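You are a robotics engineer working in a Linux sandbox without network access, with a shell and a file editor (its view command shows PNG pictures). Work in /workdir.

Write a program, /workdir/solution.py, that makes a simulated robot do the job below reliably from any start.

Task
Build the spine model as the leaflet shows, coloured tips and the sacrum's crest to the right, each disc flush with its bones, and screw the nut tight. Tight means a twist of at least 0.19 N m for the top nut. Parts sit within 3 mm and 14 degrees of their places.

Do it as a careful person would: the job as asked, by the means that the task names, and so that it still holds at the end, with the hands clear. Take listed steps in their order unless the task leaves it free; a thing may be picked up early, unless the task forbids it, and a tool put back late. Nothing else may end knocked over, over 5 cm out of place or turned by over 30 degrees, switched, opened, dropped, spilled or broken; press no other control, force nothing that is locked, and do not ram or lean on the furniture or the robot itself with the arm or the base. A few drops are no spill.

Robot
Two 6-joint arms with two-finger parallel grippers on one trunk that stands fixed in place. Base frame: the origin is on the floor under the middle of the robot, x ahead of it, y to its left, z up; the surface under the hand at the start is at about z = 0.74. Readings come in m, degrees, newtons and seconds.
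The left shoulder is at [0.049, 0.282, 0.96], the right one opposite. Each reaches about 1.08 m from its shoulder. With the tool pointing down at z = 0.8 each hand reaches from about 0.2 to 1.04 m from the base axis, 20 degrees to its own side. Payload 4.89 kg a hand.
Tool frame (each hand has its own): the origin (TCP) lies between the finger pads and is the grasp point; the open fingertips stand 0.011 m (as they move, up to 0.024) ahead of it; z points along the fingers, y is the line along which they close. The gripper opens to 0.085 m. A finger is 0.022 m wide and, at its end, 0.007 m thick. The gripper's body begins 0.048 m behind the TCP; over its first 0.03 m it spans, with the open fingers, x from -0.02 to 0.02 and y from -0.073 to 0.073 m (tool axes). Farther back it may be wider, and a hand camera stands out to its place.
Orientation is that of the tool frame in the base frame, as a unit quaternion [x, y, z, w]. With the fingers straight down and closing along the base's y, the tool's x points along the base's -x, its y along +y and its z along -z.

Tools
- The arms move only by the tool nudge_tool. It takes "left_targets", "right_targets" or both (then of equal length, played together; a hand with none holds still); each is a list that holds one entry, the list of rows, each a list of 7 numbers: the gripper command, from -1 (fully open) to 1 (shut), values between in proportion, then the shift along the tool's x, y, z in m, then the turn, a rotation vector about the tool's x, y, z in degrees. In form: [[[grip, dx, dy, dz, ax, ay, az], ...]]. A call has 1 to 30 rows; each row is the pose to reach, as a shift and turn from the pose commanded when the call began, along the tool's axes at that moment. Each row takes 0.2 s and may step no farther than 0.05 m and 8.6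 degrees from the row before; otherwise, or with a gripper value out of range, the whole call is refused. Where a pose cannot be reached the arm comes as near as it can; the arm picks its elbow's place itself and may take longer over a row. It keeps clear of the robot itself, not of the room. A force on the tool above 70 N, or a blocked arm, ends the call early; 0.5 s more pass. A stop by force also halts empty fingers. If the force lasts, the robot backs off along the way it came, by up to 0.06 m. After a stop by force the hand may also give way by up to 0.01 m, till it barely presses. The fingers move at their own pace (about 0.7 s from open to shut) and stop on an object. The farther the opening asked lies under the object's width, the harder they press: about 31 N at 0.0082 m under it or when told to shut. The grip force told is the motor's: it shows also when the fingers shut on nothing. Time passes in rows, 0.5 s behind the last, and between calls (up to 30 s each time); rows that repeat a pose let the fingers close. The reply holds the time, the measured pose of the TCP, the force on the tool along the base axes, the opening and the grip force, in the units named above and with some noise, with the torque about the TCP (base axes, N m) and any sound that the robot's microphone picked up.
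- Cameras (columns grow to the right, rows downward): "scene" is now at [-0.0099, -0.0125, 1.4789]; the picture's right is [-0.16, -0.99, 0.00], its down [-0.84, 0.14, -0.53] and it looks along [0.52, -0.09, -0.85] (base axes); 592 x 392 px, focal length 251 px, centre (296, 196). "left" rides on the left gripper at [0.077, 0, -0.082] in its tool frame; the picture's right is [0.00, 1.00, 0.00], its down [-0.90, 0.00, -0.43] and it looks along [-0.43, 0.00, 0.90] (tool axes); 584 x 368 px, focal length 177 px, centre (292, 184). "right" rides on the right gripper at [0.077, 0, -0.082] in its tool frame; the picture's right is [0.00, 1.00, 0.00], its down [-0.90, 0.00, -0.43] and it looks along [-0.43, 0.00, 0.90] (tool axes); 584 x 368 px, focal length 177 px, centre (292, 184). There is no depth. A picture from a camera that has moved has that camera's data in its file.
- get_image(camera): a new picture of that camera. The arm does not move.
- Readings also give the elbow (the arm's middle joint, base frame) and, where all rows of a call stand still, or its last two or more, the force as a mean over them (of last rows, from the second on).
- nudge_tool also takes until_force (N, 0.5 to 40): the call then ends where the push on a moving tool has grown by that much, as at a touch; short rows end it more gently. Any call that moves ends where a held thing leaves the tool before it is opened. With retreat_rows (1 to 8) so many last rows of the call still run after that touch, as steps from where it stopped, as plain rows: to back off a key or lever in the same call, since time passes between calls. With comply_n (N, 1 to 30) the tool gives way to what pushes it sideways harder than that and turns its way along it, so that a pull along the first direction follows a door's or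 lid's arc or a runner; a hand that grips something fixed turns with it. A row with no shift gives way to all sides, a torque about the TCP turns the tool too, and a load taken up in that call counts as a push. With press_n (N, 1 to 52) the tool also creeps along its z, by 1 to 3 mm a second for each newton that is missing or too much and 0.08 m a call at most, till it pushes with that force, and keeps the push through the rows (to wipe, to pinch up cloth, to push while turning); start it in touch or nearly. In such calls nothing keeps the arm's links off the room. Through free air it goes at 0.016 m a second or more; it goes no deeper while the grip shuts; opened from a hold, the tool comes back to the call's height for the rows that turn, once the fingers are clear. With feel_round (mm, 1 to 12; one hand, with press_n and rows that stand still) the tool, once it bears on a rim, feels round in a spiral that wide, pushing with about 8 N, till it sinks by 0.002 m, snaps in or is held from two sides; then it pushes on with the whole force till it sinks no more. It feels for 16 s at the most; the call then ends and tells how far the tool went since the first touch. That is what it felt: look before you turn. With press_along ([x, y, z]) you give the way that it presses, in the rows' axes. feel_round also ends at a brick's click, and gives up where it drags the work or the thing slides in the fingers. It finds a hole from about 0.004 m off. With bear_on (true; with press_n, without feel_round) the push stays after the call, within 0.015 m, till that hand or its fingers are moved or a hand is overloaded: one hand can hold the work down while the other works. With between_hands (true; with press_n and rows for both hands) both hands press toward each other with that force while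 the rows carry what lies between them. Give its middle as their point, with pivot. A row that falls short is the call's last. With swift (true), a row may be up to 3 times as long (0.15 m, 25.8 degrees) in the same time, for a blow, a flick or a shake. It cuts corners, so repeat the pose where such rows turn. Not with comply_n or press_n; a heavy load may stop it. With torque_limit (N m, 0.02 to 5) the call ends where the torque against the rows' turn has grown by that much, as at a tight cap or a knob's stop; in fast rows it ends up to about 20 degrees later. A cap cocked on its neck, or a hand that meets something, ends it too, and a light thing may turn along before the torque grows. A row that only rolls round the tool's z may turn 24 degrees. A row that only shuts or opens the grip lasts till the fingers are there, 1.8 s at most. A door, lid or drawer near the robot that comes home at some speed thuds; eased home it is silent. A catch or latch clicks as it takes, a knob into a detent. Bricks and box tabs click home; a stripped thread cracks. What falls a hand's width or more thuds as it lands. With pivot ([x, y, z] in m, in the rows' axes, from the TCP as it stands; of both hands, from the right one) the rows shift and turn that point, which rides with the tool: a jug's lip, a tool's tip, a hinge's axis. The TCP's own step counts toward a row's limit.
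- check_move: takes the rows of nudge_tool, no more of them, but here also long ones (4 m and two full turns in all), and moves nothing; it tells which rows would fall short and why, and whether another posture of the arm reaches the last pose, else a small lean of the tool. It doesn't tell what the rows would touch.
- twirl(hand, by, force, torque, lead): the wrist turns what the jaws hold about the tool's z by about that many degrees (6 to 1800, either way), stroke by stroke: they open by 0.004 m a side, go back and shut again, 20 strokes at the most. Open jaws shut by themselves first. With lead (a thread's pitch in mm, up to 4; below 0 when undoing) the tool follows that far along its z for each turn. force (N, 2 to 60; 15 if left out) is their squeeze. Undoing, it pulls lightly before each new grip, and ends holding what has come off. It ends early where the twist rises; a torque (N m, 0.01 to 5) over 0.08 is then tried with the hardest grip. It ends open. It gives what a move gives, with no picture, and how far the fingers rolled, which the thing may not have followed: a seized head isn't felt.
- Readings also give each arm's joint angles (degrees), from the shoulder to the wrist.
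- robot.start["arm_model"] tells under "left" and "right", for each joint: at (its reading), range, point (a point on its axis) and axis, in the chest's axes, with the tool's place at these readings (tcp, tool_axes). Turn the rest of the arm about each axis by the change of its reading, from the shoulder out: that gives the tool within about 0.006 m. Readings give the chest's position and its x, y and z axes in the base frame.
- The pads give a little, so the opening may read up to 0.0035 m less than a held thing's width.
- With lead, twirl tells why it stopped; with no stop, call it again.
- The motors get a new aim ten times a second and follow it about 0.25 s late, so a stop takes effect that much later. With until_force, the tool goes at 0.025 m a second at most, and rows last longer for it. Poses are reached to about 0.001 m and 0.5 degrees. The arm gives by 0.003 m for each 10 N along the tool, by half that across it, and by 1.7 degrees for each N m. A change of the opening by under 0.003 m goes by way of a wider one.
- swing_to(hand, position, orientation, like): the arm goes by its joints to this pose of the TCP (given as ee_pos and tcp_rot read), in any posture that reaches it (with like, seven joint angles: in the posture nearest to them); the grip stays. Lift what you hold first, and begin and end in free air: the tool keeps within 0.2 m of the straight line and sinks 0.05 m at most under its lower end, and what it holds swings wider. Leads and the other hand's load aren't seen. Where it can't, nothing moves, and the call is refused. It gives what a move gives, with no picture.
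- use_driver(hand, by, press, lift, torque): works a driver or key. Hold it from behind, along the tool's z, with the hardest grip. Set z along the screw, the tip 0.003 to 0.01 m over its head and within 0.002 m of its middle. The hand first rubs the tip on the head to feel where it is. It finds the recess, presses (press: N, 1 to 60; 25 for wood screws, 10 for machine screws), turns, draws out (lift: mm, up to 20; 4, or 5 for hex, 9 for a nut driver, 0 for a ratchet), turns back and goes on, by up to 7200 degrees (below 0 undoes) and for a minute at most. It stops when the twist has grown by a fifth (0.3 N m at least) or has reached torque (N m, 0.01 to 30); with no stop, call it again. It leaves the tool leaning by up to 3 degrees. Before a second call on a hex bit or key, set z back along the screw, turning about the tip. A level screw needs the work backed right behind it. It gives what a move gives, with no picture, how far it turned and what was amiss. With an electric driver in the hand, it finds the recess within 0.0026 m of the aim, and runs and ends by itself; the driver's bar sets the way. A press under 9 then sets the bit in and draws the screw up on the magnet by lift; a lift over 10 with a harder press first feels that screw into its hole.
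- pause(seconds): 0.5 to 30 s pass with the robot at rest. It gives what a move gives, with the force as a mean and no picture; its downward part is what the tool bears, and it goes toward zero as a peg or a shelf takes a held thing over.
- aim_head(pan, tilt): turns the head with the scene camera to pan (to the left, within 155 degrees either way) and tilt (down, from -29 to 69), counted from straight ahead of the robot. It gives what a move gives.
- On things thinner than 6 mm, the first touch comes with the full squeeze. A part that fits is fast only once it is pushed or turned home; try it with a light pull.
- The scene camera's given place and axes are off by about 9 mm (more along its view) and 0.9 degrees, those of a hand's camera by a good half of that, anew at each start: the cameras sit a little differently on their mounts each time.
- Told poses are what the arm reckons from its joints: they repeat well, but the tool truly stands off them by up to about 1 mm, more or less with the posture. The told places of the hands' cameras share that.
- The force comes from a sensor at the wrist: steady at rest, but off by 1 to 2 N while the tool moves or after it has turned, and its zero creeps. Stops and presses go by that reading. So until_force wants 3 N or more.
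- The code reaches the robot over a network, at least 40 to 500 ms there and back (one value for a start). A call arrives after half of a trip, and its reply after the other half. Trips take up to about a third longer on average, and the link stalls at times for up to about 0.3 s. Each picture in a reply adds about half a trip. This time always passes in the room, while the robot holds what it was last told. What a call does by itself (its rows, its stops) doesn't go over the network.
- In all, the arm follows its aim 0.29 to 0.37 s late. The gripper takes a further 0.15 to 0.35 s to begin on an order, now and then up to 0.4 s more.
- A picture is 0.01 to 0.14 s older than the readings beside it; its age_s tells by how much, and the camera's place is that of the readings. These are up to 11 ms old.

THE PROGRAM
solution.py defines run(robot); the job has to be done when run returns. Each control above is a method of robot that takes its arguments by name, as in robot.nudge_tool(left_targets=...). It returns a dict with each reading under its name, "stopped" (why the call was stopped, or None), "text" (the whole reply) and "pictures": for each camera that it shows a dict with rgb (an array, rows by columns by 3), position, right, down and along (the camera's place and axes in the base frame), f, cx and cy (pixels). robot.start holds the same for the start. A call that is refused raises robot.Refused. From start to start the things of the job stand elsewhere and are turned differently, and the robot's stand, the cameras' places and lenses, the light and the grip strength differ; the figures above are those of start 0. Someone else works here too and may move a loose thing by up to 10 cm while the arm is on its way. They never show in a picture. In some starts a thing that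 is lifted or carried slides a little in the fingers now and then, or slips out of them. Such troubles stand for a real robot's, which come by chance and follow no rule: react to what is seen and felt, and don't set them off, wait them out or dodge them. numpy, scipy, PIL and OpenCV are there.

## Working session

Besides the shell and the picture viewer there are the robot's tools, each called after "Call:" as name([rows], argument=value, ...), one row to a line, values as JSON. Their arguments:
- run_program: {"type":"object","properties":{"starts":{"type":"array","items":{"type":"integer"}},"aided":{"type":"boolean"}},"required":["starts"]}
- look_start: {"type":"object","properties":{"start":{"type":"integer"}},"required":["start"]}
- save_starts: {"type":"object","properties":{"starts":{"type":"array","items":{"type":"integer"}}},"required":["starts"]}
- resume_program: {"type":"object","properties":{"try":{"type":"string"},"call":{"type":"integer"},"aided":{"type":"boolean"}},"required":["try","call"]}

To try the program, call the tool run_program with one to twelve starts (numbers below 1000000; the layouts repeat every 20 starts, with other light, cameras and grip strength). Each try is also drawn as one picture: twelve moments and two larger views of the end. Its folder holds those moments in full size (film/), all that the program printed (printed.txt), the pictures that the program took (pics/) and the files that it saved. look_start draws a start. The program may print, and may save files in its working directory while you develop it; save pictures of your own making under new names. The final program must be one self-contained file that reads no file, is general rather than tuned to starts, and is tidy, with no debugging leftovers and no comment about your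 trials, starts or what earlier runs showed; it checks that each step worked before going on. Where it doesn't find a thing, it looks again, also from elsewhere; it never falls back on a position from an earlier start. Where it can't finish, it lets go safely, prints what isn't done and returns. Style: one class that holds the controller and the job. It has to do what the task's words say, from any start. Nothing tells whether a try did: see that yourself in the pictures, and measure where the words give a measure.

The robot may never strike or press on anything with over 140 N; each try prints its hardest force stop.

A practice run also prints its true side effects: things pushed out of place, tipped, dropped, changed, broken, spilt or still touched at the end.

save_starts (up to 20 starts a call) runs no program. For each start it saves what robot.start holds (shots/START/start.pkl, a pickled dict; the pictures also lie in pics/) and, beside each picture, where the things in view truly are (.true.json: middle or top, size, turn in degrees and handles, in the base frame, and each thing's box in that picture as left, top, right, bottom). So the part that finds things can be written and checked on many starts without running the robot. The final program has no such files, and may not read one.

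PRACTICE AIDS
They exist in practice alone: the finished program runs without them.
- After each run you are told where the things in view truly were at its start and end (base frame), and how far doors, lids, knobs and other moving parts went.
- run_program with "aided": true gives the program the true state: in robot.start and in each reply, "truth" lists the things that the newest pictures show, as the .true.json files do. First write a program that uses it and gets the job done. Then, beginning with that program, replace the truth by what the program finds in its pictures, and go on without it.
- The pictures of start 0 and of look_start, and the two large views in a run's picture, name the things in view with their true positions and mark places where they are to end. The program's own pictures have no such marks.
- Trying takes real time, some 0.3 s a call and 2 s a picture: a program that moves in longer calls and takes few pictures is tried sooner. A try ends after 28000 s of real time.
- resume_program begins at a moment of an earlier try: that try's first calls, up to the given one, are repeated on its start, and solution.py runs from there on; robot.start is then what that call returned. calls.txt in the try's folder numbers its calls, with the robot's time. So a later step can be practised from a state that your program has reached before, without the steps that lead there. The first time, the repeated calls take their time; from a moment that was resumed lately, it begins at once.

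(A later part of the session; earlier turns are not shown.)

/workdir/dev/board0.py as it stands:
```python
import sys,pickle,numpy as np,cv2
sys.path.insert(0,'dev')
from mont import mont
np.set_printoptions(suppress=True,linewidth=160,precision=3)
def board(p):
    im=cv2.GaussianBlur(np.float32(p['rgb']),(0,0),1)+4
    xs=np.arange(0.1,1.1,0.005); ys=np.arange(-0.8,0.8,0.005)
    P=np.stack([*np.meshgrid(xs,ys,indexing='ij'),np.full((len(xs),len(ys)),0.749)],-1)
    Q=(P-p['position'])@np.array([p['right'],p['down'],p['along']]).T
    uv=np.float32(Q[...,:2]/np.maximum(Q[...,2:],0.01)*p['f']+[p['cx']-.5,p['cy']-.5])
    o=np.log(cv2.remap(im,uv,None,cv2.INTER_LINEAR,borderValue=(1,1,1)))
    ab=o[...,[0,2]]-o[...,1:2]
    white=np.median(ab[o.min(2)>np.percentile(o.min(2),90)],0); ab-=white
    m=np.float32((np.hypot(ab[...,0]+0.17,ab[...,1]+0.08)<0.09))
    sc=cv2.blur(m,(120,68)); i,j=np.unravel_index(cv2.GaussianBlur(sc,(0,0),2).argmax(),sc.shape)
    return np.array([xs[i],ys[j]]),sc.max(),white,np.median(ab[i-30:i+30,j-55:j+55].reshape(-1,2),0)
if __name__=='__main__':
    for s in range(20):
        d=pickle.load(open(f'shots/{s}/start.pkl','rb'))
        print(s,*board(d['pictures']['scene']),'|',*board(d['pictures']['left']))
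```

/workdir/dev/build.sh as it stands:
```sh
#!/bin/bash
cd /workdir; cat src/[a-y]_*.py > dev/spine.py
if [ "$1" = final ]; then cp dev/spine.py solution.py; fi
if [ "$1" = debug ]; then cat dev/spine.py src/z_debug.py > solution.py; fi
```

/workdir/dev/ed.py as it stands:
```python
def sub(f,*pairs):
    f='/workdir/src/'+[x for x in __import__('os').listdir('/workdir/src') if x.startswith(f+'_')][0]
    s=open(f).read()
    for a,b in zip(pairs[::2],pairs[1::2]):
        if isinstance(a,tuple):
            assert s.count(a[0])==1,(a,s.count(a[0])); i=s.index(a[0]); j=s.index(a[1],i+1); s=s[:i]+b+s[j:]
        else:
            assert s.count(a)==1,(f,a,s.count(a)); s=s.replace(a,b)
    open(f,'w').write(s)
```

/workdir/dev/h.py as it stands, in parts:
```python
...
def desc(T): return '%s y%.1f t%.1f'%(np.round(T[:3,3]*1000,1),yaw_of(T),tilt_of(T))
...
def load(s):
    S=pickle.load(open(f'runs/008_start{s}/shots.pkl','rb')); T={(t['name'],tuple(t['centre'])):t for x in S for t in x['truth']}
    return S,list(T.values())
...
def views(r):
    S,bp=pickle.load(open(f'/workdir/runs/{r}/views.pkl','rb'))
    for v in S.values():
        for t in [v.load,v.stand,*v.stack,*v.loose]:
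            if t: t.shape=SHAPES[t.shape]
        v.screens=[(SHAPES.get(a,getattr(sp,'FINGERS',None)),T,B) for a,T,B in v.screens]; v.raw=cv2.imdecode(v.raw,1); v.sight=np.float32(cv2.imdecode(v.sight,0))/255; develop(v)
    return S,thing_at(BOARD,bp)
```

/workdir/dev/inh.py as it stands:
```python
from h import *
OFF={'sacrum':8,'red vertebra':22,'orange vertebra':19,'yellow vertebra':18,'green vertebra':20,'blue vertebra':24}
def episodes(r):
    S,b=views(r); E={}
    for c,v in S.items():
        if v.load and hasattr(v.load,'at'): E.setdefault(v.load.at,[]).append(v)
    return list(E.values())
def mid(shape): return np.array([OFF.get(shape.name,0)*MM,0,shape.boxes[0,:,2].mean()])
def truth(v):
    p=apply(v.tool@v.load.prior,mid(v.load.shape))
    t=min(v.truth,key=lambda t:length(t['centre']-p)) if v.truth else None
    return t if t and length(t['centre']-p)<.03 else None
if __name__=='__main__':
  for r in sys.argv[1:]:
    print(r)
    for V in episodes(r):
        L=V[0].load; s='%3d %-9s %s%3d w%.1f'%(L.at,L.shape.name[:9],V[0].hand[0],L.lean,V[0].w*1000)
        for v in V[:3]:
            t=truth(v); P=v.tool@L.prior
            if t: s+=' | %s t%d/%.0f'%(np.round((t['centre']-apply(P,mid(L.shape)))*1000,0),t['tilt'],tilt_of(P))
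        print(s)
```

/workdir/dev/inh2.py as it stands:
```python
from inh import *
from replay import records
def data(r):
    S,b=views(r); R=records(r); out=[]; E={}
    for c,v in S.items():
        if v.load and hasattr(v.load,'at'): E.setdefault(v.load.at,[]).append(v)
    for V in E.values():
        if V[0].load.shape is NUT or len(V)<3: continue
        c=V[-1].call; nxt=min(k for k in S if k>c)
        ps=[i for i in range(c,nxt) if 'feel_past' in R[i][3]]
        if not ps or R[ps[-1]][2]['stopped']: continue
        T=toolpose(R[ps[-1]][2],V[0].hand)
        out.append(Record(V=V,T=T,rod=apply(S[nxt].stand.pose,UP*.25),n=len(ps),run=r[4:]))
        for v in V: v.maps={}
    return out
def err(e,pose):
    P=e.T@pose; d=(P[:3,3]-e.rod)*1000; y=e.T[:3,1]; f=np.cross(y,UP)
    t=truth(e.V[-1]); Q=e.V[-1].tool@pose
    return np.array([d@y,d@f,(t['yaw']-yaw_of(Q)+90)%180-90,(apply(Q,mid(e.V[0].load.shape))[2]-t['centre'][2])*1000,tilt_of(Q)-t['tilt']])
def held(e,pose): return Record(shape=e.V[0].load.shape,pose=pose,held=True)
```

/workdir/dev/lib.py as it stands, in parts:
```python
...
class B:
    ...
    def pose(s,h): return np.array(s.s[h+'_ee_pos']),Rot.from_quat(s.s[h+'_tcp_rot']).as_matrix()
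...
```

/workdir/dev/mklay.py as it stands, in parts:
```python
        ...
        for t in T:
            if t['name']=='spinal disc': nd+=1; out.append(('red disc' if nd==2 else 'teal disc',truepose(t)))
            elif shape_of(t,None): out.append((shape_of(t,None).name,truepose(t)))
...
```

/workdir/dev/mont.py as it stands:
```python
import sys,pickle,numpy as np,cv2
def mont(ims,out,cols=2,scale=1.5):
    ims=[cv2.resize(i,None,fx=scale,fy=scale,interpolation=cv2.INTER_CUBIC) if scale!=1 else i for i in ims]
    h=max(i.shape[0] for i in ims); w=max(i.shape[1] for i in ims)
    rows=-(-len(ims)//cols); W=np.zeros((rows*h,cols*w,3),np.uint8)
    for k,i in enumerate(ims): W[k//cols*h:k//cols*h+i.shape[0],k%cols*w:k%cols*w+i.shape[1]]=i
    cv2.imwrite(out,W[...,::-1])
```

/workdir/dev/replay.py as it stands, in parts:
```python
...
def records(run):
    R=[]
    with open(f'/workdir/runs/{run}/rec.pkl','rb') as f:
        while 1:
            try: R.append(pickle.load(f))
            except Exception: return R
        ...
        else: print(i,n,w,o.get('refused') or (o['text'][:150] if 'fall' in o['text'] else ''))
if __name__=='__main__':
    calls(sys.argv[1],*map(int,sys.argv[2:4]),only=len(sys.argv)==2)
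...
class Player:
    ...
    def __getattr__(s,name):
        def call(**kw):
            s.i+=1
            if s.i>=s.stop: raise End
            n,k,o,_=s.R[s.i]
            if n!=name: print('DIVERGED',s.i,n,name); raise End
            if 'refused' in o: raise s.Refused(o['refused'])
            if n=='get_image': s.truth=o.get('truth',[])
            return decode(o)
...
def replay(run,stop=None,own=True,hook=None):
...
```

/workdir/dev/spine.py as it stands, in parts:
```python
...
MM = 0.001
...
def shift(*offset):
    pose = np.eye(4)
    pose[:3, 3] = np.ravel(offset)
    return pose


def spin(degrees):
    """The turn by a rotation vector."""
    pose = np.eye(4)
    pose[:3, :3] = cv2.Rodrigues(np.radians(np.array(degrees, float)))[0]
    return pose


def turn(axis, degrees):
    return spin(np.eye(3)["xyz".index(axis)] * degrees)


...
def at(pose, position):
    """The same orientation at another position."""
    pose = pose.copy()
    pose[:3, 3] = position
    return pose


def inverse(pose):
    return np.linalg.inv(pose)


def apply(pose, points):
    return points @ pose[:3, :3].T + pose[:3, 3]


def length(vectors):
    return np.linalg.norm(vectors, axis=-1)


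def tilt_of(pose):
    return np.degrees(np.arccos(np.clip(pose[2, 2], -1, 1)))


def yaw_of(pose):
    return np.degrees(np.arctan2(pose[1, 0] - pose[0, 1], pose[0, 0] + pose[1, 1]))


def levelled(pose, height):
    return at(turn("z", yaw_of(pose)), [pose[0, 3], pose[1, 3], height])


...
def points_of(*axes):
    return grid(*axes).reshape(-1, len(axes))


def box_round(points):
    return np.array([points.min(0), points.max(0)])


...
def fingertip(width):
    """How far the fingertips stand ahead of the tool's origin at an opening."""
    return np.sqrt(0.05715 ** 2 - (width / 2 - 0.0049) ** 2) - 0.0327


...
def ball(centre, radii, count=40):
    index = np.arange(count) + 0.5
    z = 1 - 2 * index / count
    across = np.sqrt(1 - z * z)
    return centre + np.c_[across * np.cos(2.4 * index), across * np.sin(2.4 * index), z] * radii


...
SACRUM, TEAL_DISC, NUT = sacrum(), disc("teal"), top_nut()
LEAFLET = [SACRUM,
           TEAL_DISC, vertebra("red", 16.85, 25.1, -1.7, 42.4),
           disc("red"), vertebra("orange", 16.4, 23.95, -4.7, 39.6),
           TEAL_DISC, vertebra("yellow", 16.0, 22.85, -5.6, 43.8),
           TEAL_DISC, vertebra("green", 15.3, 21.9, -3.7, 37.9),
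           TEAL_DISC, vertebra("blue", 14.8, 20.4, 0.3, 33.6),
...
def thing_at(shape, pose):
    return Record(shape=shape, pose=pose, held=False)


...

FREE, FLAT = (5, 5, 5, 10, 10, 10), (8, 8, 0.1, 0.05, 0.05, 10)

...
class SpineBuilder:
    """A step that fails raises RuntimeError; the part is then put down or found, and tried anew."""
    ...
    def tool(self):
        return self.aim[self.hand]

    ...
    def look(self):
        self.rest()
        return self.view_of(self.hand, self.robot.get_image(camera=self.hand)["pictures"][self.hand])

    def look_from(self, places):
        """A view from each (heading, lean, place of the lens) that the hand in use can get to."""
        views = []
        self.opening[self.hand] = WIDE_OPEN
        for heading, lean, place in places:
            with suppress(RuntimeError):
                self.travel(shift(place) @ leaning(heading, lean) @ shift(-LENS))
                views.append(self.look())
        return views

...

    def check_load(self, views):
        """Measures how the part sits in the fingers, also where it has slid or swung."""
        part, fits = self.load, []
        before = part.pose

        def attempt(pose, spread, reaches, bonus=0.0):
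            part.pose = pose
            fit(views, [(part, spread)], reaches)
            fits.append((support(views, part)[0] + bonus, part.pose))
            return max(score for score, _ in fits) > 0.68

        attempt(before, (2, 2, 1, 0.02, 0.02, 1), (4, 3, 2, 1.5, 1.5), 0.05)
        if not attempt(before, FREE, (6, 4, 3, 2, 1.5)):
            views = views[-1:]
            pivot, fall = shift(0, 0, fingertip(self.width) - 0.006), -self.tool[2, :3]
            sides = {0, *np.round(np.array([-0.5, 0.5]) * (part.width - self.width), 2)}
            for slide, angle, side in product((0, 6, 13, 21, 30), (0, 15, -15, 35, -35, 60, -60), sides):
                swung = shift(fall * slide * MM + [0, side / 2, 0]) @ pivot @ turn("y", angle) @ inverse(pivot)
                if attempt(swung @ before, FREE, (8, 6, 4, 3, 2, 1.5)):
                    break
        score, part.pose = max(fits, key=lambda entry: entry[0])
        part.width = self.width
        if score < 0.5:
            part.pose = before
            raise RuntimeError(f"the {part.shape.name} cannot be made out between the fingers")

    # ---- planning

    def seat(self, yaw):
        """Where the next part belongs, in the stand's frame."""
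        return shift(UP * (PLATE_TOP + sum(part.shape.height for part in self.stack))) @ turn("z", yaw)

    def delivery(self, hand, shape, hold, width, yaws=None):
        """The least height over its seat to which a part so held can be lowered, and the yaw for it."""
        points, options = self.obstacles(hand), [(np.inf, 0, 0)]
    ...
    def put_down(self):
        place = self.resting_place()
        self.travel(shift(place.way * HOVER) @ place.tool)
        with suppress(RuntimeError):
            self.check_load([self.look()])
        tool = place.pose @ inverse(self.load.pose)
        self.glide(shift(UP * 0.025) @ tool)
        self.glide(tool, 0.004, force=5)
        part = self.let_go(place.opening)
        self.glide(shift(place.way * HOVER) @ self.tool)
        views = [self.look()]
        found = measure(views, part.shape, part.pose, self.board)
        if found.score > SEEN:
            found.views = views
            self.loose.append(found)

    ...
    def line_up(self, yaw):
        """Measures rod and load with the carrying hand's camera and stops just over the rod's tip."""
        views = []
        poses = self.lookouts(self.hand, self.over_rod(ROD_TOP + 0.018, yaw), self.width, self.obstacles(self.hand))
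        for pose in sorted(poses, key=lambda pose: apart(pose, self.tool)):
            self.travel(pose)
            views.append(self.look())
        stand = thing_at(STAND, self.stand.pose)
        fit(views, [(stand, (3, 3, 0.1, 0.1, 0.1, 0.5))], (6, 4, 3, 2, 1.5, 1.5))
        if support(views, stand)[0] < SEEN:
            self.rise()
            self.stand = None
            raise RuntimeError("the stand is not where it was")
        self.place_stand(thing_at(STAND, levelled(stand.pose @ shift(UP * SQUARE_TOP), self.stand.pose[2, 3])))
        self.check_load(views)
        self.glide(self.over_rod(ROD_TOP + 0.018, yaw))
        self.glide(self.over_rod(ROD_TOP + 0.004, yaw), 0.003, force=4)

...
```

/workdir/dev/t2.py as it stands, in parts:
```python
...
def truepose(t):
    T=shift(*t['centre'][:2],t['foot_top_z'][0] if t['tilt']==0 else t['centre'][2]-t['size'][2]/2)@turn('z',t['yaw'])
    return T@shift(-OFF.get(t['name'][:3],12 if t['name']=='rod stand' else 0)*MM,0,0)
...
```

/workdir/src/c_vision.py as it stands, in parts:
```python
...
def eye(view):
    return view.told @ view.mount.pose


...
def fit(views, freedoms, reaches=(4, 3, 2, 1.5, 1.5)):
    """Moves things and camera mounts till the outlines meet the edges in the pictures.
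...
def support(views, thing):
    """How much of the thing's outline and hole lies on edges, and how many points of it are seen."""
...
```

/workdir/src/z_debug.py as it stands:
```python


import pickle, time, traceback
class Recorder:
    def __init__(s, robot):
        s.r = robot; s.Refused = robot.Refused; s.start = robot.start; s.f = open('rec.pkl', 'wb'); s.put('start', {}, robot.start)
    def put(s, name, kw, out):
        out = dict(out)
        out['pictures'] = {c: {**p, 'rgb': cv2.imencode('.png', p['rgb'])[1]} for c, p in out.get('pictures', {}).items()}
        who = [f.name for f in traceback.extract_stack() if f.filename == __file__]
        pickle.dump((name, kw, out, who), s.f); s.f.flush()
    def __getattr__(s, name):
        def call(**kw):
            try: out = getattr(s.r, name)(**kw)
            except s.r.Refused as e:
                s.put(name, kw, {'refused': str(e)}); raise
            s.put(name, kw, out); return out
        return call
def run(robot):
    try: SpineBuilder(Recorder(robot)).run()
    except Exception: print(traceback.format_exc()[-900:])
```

View /tmp/a.png

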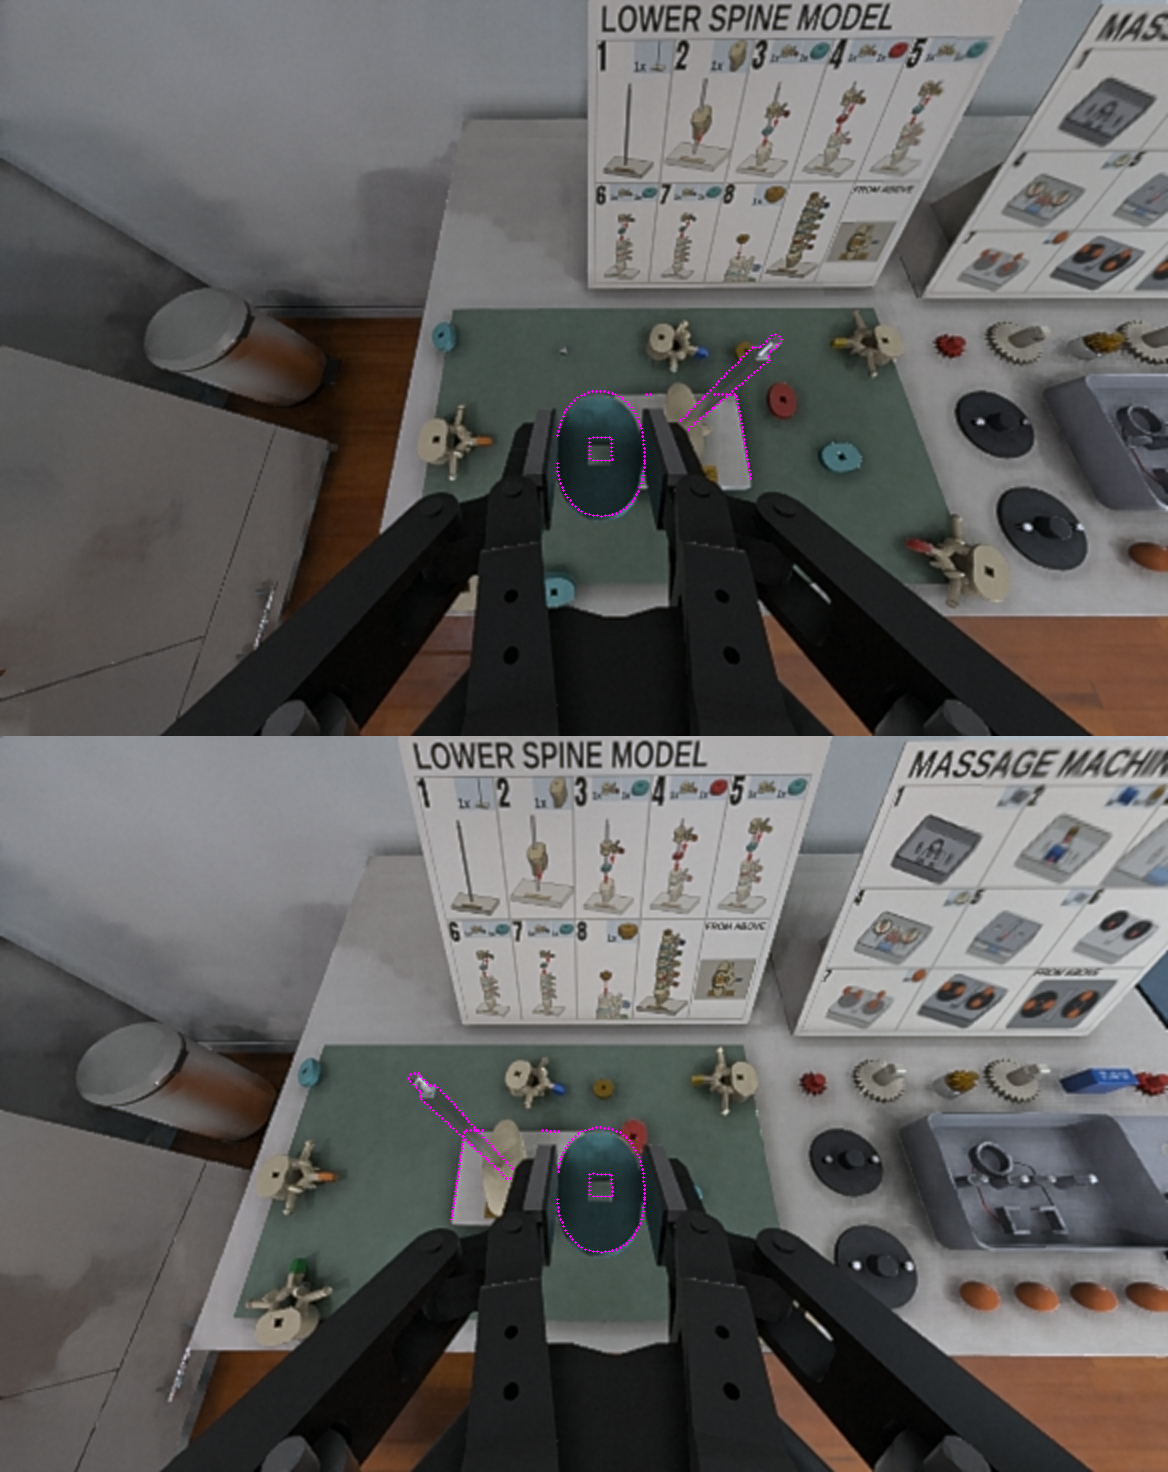

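```bash
cd /workdir/dev; export OMP_NUM_THREADS=1; python - <<'E'
from ed import sub
sub('e',("    def check_load(self, views):","    # ---- planning"),'''    def check_load(self, view):
        """Measures how the part sits in the fingers; it counts as tilted only if that fits far better."""
        part, before = self.load, self.load.pose
        pivot, fall = shift(0, 0, fingertip(self.width) - 0.006), -self.tool[2, :3]
        guesses = [(before, UNTILTED), (before, FREE)]
        for slide, angle in product((0, 7, 15, 25), (0, 15, -15, 35, -35, 60, -60)):
            swing = shift(fall * slide * MM) @ pivot @ turn("y", angle) @ inverse(pivot)
            guesses.append((swing @ before, FREE))
        best, found = 0.0, before
        for index, (part.pose, spread) in enumerate(guesses):
            fit([view], [(part, spread)], (8, 6, 4, 3, 2, 1.5, 1.5)[index < 2:])
            score = support([view], part)[0] - 0.1 * (spread is FREE)
            if score > best:
                best, found = score, part.pose
            if index and best > 0.6:
                break
        part.pose, part.width = found if best > 0.4 else before, self.width
        if best <= 0.4:
            raise RuntimeError(f"the {part.shape.name} cannot be made out between the fingers")

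''',"self.check_load(views)","self.check_load(views[-1])","""        with suppress(RuntimeError):
            self.check_load([self.look()])""","""        with suppress(RuntimeError):
            self.check_load(self.look())""","""        self.check_load([self.look()])
        slide""","""        self.check_load(self.look())
        slide""")
sub('d',"FREE, FLAT = (5, 5, 5, 10, 10, 10), (8, 8, 0.1, 0.05, 0.05, 10)","""FREE = (5, 5, 5, 10, 10, 10)
FLAT = (8, 8, 0.1, 0.05, 0.05, 10)
UNTILTED = (2, 2, 1, 0.02, 0.02, 2)""")
E
./build.sh; cat > t6.py <<'E'
from inh2 import *
D=sum([data('013_start%d'%s) for s in map(int,sys.argv[1:])],[])
rng=np.random.default_rng(1)
for ang,sl in [(0,0),(0,4),(8,0),(20,0),(40,0),(5,10)]:
    X=[];bad=0;t0=time.time()
    for e in D:
        v=e.V[-1]; L=v.load; t=held(e,L.prior); fit(e.V[-2:],[(t,UNTILTED)],(5,4,3,2,1.5)); ref=t.pose
        pv=shift(0,0,.018); d=rng.normal(size=3)*[1,.5,1]; d=d/length(d)*sl*MM if sl<9 else v.tool[2,:3]*sl*MM
        t.pose=shift(d)@pv@turn('y',ang*rng.choice([-1,1]))@inverse(pv)@ref
        me=Record(load=t,width=v.w,tool=v.tool)
        try: SpineBuilder.check_load(me,v)
        except RuntimeError: bad+=1
        Q=inverse(ref)@t.pose; X.append([length(Q[:2,3])*1000,tilt_of(Q),abs(yaw_of(Q)),'disc' in L.shape.name])
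    X=np.array(X)
    print(ang,sl,'bad',bad,*['%s xy %s tilt %s yaw %s'%(n,*np.percentile(X[X[:,3]==k,:3],[50,80,100],axis=0).T.round(1)) for k,n in ((1,'disc'),(0,'bone'))],'%.1fs'%((time.time()-t0)/len(D)))
E
(python t6.py 0 3 > /tmp/s1.txt & python t6.py 9 14 > /tmp/s2.txt; wait); cat /tmp/s1.txt /tmp/s2.txt
```

```text
0 0 bad 0 disc xy [0.2 0.3 0.5] tilt [0. 0. 0.] yaw [0.4 0.9 1.7] bone xy [0.2 0.2 0.3] tilt [0. 0. 0.] yaw [0.1 0.2 0.6] 0.1s
0 4 bad 0 disc xy [0.3 0.6 1.6] tilt [0. 0. 0.] yaw [0.6 0.9 1.6] bone xy [0.3 0.3 0.5] tilt [0. 0. 0.] yaw [0.1 0.4 0.6] 0.1s
8 0 bad 0 disc xy [0.9 1.  1.2] tilt [8. 8. 8.] yaw [0.5 0.7 1.3] bone xy [0.5 2.  5.8] tilt [1.7 3.9 8. ] yaw [0.2 0.4 1. ] 0.1s
20 0 bad 0 disc xy [0.9 2.5 3.1] tilt [ 7.2 20.  20.5] yaw [0.7 1.2 3.6] bone xy [ 0.7  1.7 11.8] tilt [ 2.1  3.7 19.9] yaw [0.2 0.5 1. ] 0.2s
40 0 bad 0 disc xy [0.9 2.1 3.4] tilt [ 7.2 16.3 20.4] yaw [1.  2.4 3.6] bone xy [0.6 1.7 6.1] tilt [1.7 2.7 6.7] yaw [0.1 0.4 1. ] 0.2s
5 10 bad 0 disc xy [0.9 1.2 3. ] tilt [ 6.8  8.6 20.7] yaw [1.  1.8 4. ] bone xy [0.7 1.8 5.9] tilt [1.9 5.  6.5] yaw [0.2 0.3 1. ] 0.2s
0 0 bad 0 disc xy [0.2 0.3 1.6] tilt [ 0.   0.  11.4] yaw [0.5 1.1 1.6] bone xy [0.1 0.3 3.9] tilt [0.  0.  5.7] yaw [0.1 0.2 0.9] 0.1s
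0 4 bad 0 disc xy [0.2 0.4 1.4] tilt [ 0.   0.  10.5] yaw [0.5 0.9 1.4] bone xy [0.2 0.4 4. ] tilt [0.  0.7 5.8] yaw [0.1 0.2 1. ] 0.1s
8 0 bad 0 disc xy [0.9 1.  1.1] tilt [8. 8. 8.] yaw [0.6 0.9 1.5] bone xy [0.5 2.6 6.4] tilt [1.3 5.5 8. ] yaw [0.1 0.2 1.1] 0.1s
20 0 bad 0 disc xy [0.7 1.8 3. ] tilt [ 6. 20. 20.] yaw [0.6 1.1 1.8] bone xy [0.6 3.2 6.8] tilt [1.8 5.7 9.1] yaw [0.2 0.3 1.1] 0.1s
40 0 bad 0 disc xy [0.8 2.1 3.1] tilt [ 6.5 16.6 20.7] yaw [0.7 1.5 3. ] bone xy [0.5 0.6 5.6] tilt [1.5 2.1 6.2] yaw [0.2 0.2 1.1] 0.2s
5 10 bad 0 disc xy [0.7 0.9 1.9] tilt [ 5.6  7.7 13.3] yaw [0.4 0.8 1.7] bone xy [0.4 0.7 6.7] tilt [1.1 2.4 7.4] yaw [0.1 0.2 1.2] 0.1s
```

```bash
cd /workdir/dev; export OMP_NUM_THREADS=1; python - <<'E'
from replay import *
res={}
def hook(m,b,p):
    pl=b.plan
    def plan(shape):
        if shape is m.NUT:
            part=[t for t in b.loose if t.shape is shape][0]
            print(p.i,'nut',desc(part.pose),round(part.score,2),[ (t['centre'],t['tilt']) for t in p.truth if 'nut' in t['name']])
        return pl(shape)
    b.plan=plan
    me=m.measure
    def measure(views,shape,rough,board):
        t=me(views,shape,rough,board)
        if shape is m.NUT:
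            f=m.thing_at(shape,m.levelled(t.pose,board.pose[2,3])); m.fit(views,[(f,m.FLAT)]); print('   ',len(views),desc(t.pose),round(t.score,2),'flat',desc(f.pose),m.support(views,f))
        return t
    m.measure=measure
replay('013_start0',hook=hook)
E
```

```text
    12 [ 583.4 -116.8  749.6] y22.7 t0.0 0.82 flat [ 583.4 -116.9  749.6] y21.2 t0.0 (np.float64(0.7869250012687159), 238)
    12 [ 583.3 -116.9  749.3] y20.6 t0.0 0.82 flat [ 583.3 -116.9  749.3] y18.8 t0.0 (np.float64(0.7913412727637293), 244)
555 nut [ 583.3 -116.9  749.3] y20.6 t0.0 0.82 [([0.582, -0.116, 0.756], 0)]
    14 [ 583.  -116.8  749.4] y22.5 t0.0 0.8 flat [ 583.  -116.8  749.4] y23.3 t0.0 (np.float64(0.7668251163877963), 304)
    1 [363.8 186.3 744.2] y150.1 t6.6 0.83 flat [360.4 186.  749.3] y150.0 t0.0 (np.float64(0.7165483964583903), 39)
582 nut [363.8 186.3 744.2] y150.1 t6.6 0.83 [([0.359, 0.187, 0.756], 0)]
    3 [359.9 186.2 749.3] y153.4 t0.0 0.78 flat [359.8 186.2 749.3] y156.8 t0.0 (np.float64(0.7548358537126235), 106)
595 nut [359.8 186.5 749.3] y153.5 t0.0 0.83 [([0.359, 0.187, 0.756], 0)]
    5 [359.9 186.3 749.3] y161.2 t0.0 0.79 flat [359.8 186.3 749.3] y166.0 t0.0 (np.float64(0.7644329591766159), 171)
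605 nut [359.8 186.3 749.3] y161.3 t0.0 0.83 [([0.359, 0.187, 0.756], 0)]
    7 [362.7 185.8 749.4] y-172.8 t14.5 0.81 flat [360.  186.1 749.3] y-169.6 t0.0 (np.float64(0.756636856169859), 236)
615 nut [362.8 185.6 749.5] y-172.8 t14.5 0.83 [([0.359, 0.187, 0.756], 0)]
    9 [359.9 186.2 749.3] y-170.7 t0.0 0.78 flat [359.8 186.2 749.3] y-169.4 t0.0 (np.float64(0.7493492089132562), 307)
625 nut [359.5 186.5 749.3] y-170.7 t0.0 0.83 [([0.359, 0.187, 0.756], 0)]
    11 [359.8 186.3 749.3] y-170.8 t0.0 0.78 flat [359.8 186.3 749.3] y-171.1 t0.0 (np.float64(0.7491868829650861), 372)
    1 [351.9 183.5 740.6] y-0.1 t0.4 0.85 flat [355.1 183.2 749.3] y1.2 t0.0 (np.float64(0.6558667315802611), 40)
663 nut [351.9 183.5 740.6] y-0.1 t0.4 0.85 [([0.356, 0.184, 0.756], 0)]
```

```bash
cd /workdir/dev; export OMP_NUM_THREADS=1; cat > moved.py <<'E'
"moved.py RUN..: things that changed place on the table between pictures"
from replay import *
def moved(r):
    R=records(r); known=[]; out=[]
    for i,(n,kw,o,who) in enumerate(R):
        if n not in('start','get_image'): continue
        for t in o.get('truth',[]):
            if t['foot_top_z'][0]>.756: continue
            same=[k for k in known if k['name']==t['name']]
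            if any(length(np.subtract(k['centre'],t['centre']))<.004 for k in same): continue
            if same and i>0 and (t['name']!='teal disc' or len(same)>3): out.append('%d(%.0fs) %s %s->%s y%s t%s'%(i,R[i-1][2].get('t',0),t['name'],min(same,key=lambda k:length(np.subtract(k['centre'],t['centre'])))['centre'],t['centre'],t['yaw'],t['tilt']))
            known.append(t)
    print(r,*out,sep='\n   ')
if __name__=='__main__':
    for r in sys.argv[1:]: moved(r)
E
python moved.py 013_start{0,3,9,14} 012_start{0,3,9}; python - <<'E'
from replay import *
print(sorted({t['name'] for t in records('013_start0')[0][2]['truth']}))
E
```

```text
013_start0
   7(10s) drive gear [0.6, -0.55, 0.761]->[0.6, -0.73, 0.761] y-90.0 t0
   16(22s) kneading disc [0.488, -0.475, 0.751]->[0.37, -0.475, 0.751] y-90.0 t0
   347(625s) massage knob [0.341, -0.57, 0.753]->[0.341, -0.69, 0.753] y90.0 t0
   376(708s) massage knob [0.341, -0.69, 0.753]->[0.341, -0.63, 0.753] y90.0 t0
   582(1136s) top nut [0.583, -0.116, 0.756]->[0.359, 0.187, 0.756] y-42.0 t0
   663(1263s) top nut [0.359, 0.187, 0.756]->[0.356, 0.184, 0.756] y129.0 t0
013_start3
   7(9s) drive gear [0.6, -0.5, 0.761]->[0.6, -0.68, 0.761] y-90.0 t0
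   16(19s) kneading disc [0.488, -0.425, 0.751]->[0.37, -0.425, 0.751] y-90.0 t0
   164(289s) massage knob [0.341, -0.64, 0.753]->[0.341, -0.52, 0.753] y90.0 t0
   164(289s) massage knob [0.341, -0.52, 0.753]->[0.341, -0.58, 0.753] y90.0 t0
013_start9
   7(9s) massage knob [0.341, -0.74, 0.753]->[0.341, -0.68, 0.753] y90.0 t0
   16(18s) kneading disc [0.488, -0.525, 0.751]->[0.37, -0.525, 0.751] y-90.0 t0
   162(263s) massage knob [0.341, -0.68, 0.753]->[0.341, -0.62, 0.753] y90.0 t0
013_start14
   7(10s) massage knob [0.441, -0.64, 0.753]->[0.441, -0.58, 0.753] y90.0 t0
   7(10s) massage knob [0.441, -0.58, 0.753]->[0.441, -0.52, 0.753] y90.0 t0
   576(1054s) top nut [0.68, -0.124, 0.756]->[0.454, 0.236, 0.756] y157.0 t0
012_start0
   7(10s) drive gear [0.6, -0.55, 0.761]->[0.6, -0.73, 0.761] y-90.0 t0
   16(22s) kneading disc [0.488, -0.475, 0.751]->[0.37, -0.475, 0.751] y-90.0 t0
   477(951s) red-tipped vertebra [0.351, -0.328, 0.764]->[0.355, -0.256, 0.764] y90.0 t0
012_start3
   7(9s) drive gear [0.6, -0.5, 0.761]->[0.6, -0.68, 0.761] y-90.0 t0
   16(19s) kneading disc [0.488, -0.425, 0.751]->[0.37, -0.425, 0.751] y-90.0 t0
   183(299s) model sacrum [0.604, 0.082, 0.779]->[0.637, 0.057, 0.771] y-91.0 t76
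012_start9
   7(9s) massage knob [0.341, -0.74, 0.753]->[0.341, -0.68, 0.753] y90.0 t0
   16(18s) kneading disc [0.488, -0.525, 0.751]->[0.37, -0.525, 0.751] y-90.0 t0
   86(122s) massage knob [0.341, -0.68, 0.753]->[0.341, -0.62, 0.753] y90.0 t0
   149(202s) model sacrum [0.612, 0.014, 0.779]->[0.617, -0.084, 0.779] y1.0 t0
['blue-tipped vertebra', 'drive gear', 'green-tipped vertebra', 'idler gear', 'kneading disc', 'machine leaflet', 'model sacrum', 'orange-tipped vertebra', 'red-tipped vertebra', 'spinal disc', 'top nut', 'yellow-tipped vertebra']
```

```bash
cd /workdir/dev; export OMP_NUM_THREADS=1; cp -r ../src ../src_013; python - <<'E'
from ed import sub
sub('c',
"""length((pose_in(view, thing) - pose)[:3, 3]) < 0.03""","""length((thing.pose - pose)[:3, 3]) < 0.03""",
"""def pose_in(view, thing):
    return view.tool @ thing.pose if thing.held else thing.pose


""","",
"points = apply(pose_in(view, thing), shape.vertices)","points = apply(thing.pose, shape.vertices)",
("""    Each freedom is (thing or mount""","    stiffness = "),'''    Each freedom is (thing or mount, how far it may be off in mm and degrees): along and about the
    base's axes for a thing, the camera's for a mount."""
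''',
("""            own = inverse(pose_in(view, thing)) @ eye(view)""","            if id(view.mount) in slots"),
"""            blocks = [(thing, slope @ eye(view)[:3, :3].T, line.places - thing.pose[:3, 3])]
""",
"""            item.pose = item.pose @ at(spin(step[3:]), step[:3] * MM)
""","""            item.pose = at(spin(step[3:]) @ item.pose, item.pose[:3, 3] + step[:3] * MM)
""")
sub('d',"return Record(shape=shape, pose=pose, held=False)","return Record(shape=shape, pose=pose)")
E
grep -n "held\|pose_in\|load\.pose\|part\.pose" ../src/e_builder.py | head -70
```

```text
158:            gaps.append(box_gap(load.shape.boxes, apply(inverse(load.pose), near)))
174:        view.screens += [(thing.shape, pose_in(view, thing), thing.shape.boxes)
277:            part.pose = stand.pose @ part.seat
311:        part, before = self.load, self.load.pose
318:        for index, (part.pose, spread) in enumerate(guesses):
322:                best, found = score, part.pose
325:        part.pose, part.width = found if best > 0.4 else before, self.width
336:        """The least height over its seat to which a part so held can be lowered, and the yaw for it."""
390:            cost += 5 * max(-SIDES[hand] * part.pose[1, 3] - 0.1, 0)
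391:            tool = part.pose @ grasp.tool
395:                    pivot = shift(apply(part.pose, grasp.centre))
428:                option = self.access(hand, pose @ inverse(part.pose), part.width, points)
443:        planned, views = part.pose, []
448:        part.pose = measure(part.views + views, part.shape, part.pose, self.board).pose
453:        change = inverse(planned) @ part.pose
458:        tool = part.pose @ inverse(planned) @ pick.tool
469:        part.pose, part.held, part.width = inverse(self.told(self.hand)) @ part.pose, True, self.width
476:        part.pose, part.held = self.tool @ part.pose, False
485:        tool = place.pose @ inverse(self.load.pose)
491:        found = measure(views, part.shape, part.pose, self.board)
498:        return self.stand.pose @ shift(UP * height) @ turn("z", yaw) @ inverse(self.load.pose)
529:        return (inverse(self.stand.pose) @ self.tool @ self.load.pose)[2, 3]
533:        part, measured = self.load, self.load.pose
535:            part.pose = measured @ shift(turn("z", 137.5 * index)[:3, 0] * pitch * np.sqrt(index))
538:        part.pose = measured
553:        slide = self.delivery(self.hand, part.shape, inverse(part.pose), part.width, [yaw])[0]
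575:            miss = inverse(seat) @ part.pose
608:        slide, yaw = self.delivery(self.hand, shape, inverse(self.load.pose), self.load.width)
```

```bash
cd /workdir/dev; export OMP_NUM_THREADS=1; python - <<'E'
from h import *
for sh in [SACRUM,LEAFLET[2],LEAFLET[6],LEAFLET[10],TEAL_DISC,NUT]:
    V=sh.vertices*1000; pcs=[V[p.index] for p in sh.layers[0]]
    lo,hi=box_round(V); L=points_of(*(np.arange(a+.5,b,1.) for a,b in zip(lo,hi)))
    ins=np.zeros(len(L),bool)
    for p in pcs: f=ConvexHull(p).equations; ins|=(L@f[:,:3].T+f[:,3]).max(1)<0
    c=L[ins].mean(0); c[1]=0
    U=ball(0,1,6000); H=((c-V[ConvexHull(V).vertices])@U.T).max(0)
    nb=cKDTree(U).query(U,12)[1]; nxt=nb[np.arange(len(U)),H[nb].argmin(1)]
    for _ in range(10): nxt=nxt[nxt]
    print(sh.name,'vol',ins.sum()/1000,'com',c)
    ids,cnt=np.unique(nxt,return_counts=True)
    for i,n in sorted(zip(ids,cnt),key=lambda x:-x[1])[:7]:
        m=nxt==i; edge=m&(nxt[nb]!=i).any(1)
        print('   up',U[i].round(2),'tilt %.0f share %.2f h %.1f barrier %.1f'%(np.degrees(np.arccos(U[i,2])),n/6000,H[i],H[edge].min()-H[i]))
E
python -c "import mujoco" 
```

```text
sacrum vol 108.795 com [ 3.719  0.    37.436]
   up [0.99 0.   0.11] tilt 84 share 0.37 h 19.3 barrier 11.1
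   up [-0.01 -0.01 -1.  ] tilt 179 share 0.15 h 23.2 barrier 3.5
   up [-0.64  0.02 -0.77] tilt 140 share 0.09 h 26.4 barrier 0.3
   up [-0.76 -0.51  0.4 ] tilt 66 share 0.08 h 27.0 barrier 0.5
   up [-0.78  0.5   0.37] tilt 68 share 0.08 h 27.1 barrier 0.7
   up [-0.9   0.43  0.05] tilt 87 share 0.06 h 27.6 barrier 0.2
   up [-0.9  -0.43  0.02] tilt 89 share 0.04 h 27.4 barrier 0.4
red vertebra vol 47.192 com [ 6.114  0.    13.433]
   up [-0.03 -0.01  1.  ] tilt 2 share 0.38 h 13.8 barrier 14.1
   up [ 0.12  0.   -0.99] tilt 173 share 0.38 h 15.4 barrier 12.2
   up [ 1.   -0.03  0.01] tilt 90 share 0.08 h 25.5 barrier 0.2
   up [ 0.69 -0.73 -0.  ] tilt 90 share 0.05 h 28.7 barrier 0.0
   up [0.63 0.77 0.  ] tilt 90 share 0.05 h 28.8 barrier 0.0
   up [ 0.99 -0.11 -0.01] tilt 90 share 0.04 h 25.8 barrier 0.0
   up [-0.77 -0.63  0.05] tilt 87 share 0.01 h 45.9 barrier 0.0
yellow vertebra vol 42.199 com [ 2.741  0.    13.504]
   up [-0.03 -0.01  1.  ] tilt 2 share 0.39 h 13.9 barrier 13.9
   up [ 0.12  0.   -0.99] tilt 173 share 0.36 h 15.3 barrier 12.0
   up [ 0.69 -0.73 -0.  ] tilt 90 share 0.06 h 27.2 barrier 0.1
   up [ 1.   -0.03  0.01] tilt 90 share 0.06 h 25.2 barrier 0.2
   up [0.63 0.77 0.  ] tilt 90 share 0.05 h 27.3 barrier 0.2
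   up [ 0.99 -0.11 -0.01] tilt 90 share 0.04 h 25.4 barrier 0.0
   up [0.86 0.51 0.01] tilt 90 share 0.01 h 26.7 barrier 0.0
blue vertebra vol 36.142 com [ 9.304  0.    13.507]
   up [-0.03 -0.01  1.  ] tilt 2 share 0.38 h 13.8 barrier 12.7
   up [ 0.12  0.   -0.99] tilt 173 share 0.35 h 15.2 barrier 11.6
   up [ 0.52 -0.86 -0.01] tilt 90 share 0.05 h 25.2 barrier 0.3
   up [ 0.52  0.85 -0.  ] tilt 90 share 0.05 h 25.1 barrier 0.6
   up [ 1.   -0.03  0.01] tilt 90 share 0.03 h 24.6 barrier 0.2
   up [ 0.99 -0.11 -0.01] tilt 90 share 0.02 h 24.7 barrier 0.0
   up [-0.7   0.72 -0.02] tilt 91 share 0.01 h 39.4 barrier 0.0
teal disc vol 12.326 com [0.005 0.    5.   ]
   up [0.01 0.02 1.  ] tilt 1 share 0.41 h 5.4 barrier 11.5
   up [-0.01 -0.01 -1.  ] tilt 179 share 0.40 h 5.4 barrier 11.5
   up [-1.   -0.01  0.01] tilt 89 share 0.09 h 16.6 barrier 0.3
   up [ 1.   -0.03  0.01] tilt 90 share 0.09 h 16.6 barrier 0.3
   up [0.12 0.99 0.01] tilt 90 share 0.00 h 23.1 barrier 0.0
   up [ 0.06 -1.    0.  ] tilt 90 share 0.00 h 23.1 barrier 0.0
   up [-0.1   1.    0.01] tilt 89 share 0.00 h 23.1 barrier 0.0
top nut vol 6.272 com [-0.04   0.     8.548]
   up [0.01 0.02 1.  ] tilt 1 share 0.35 h 8.7 barrier 3.0
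   up [-0.01 -0.01 -1.  ] tilt 179 share 0.30 h 6.7 barrier 7.0
   up [-0.08 -1.    0.01] tilt 89 share 0.01 h 12.7 barrier 0.0
   up [ 0.69 -0.73 -0.  ] tilt 90 share 0.01 h 12.7 barrier 0.0
   up [ 0.54 -0.45  0.71] tilt 45 share 0.01 h 11.7 barrier 0.0
   up [-0.65 -0.27  0.71] tilt 45 share 0.01 h 11.7 barrier 0.0
   up [0.86 0.51 0.01] tilt 90 share 0.01 h 12.7 barrier 0.0
```

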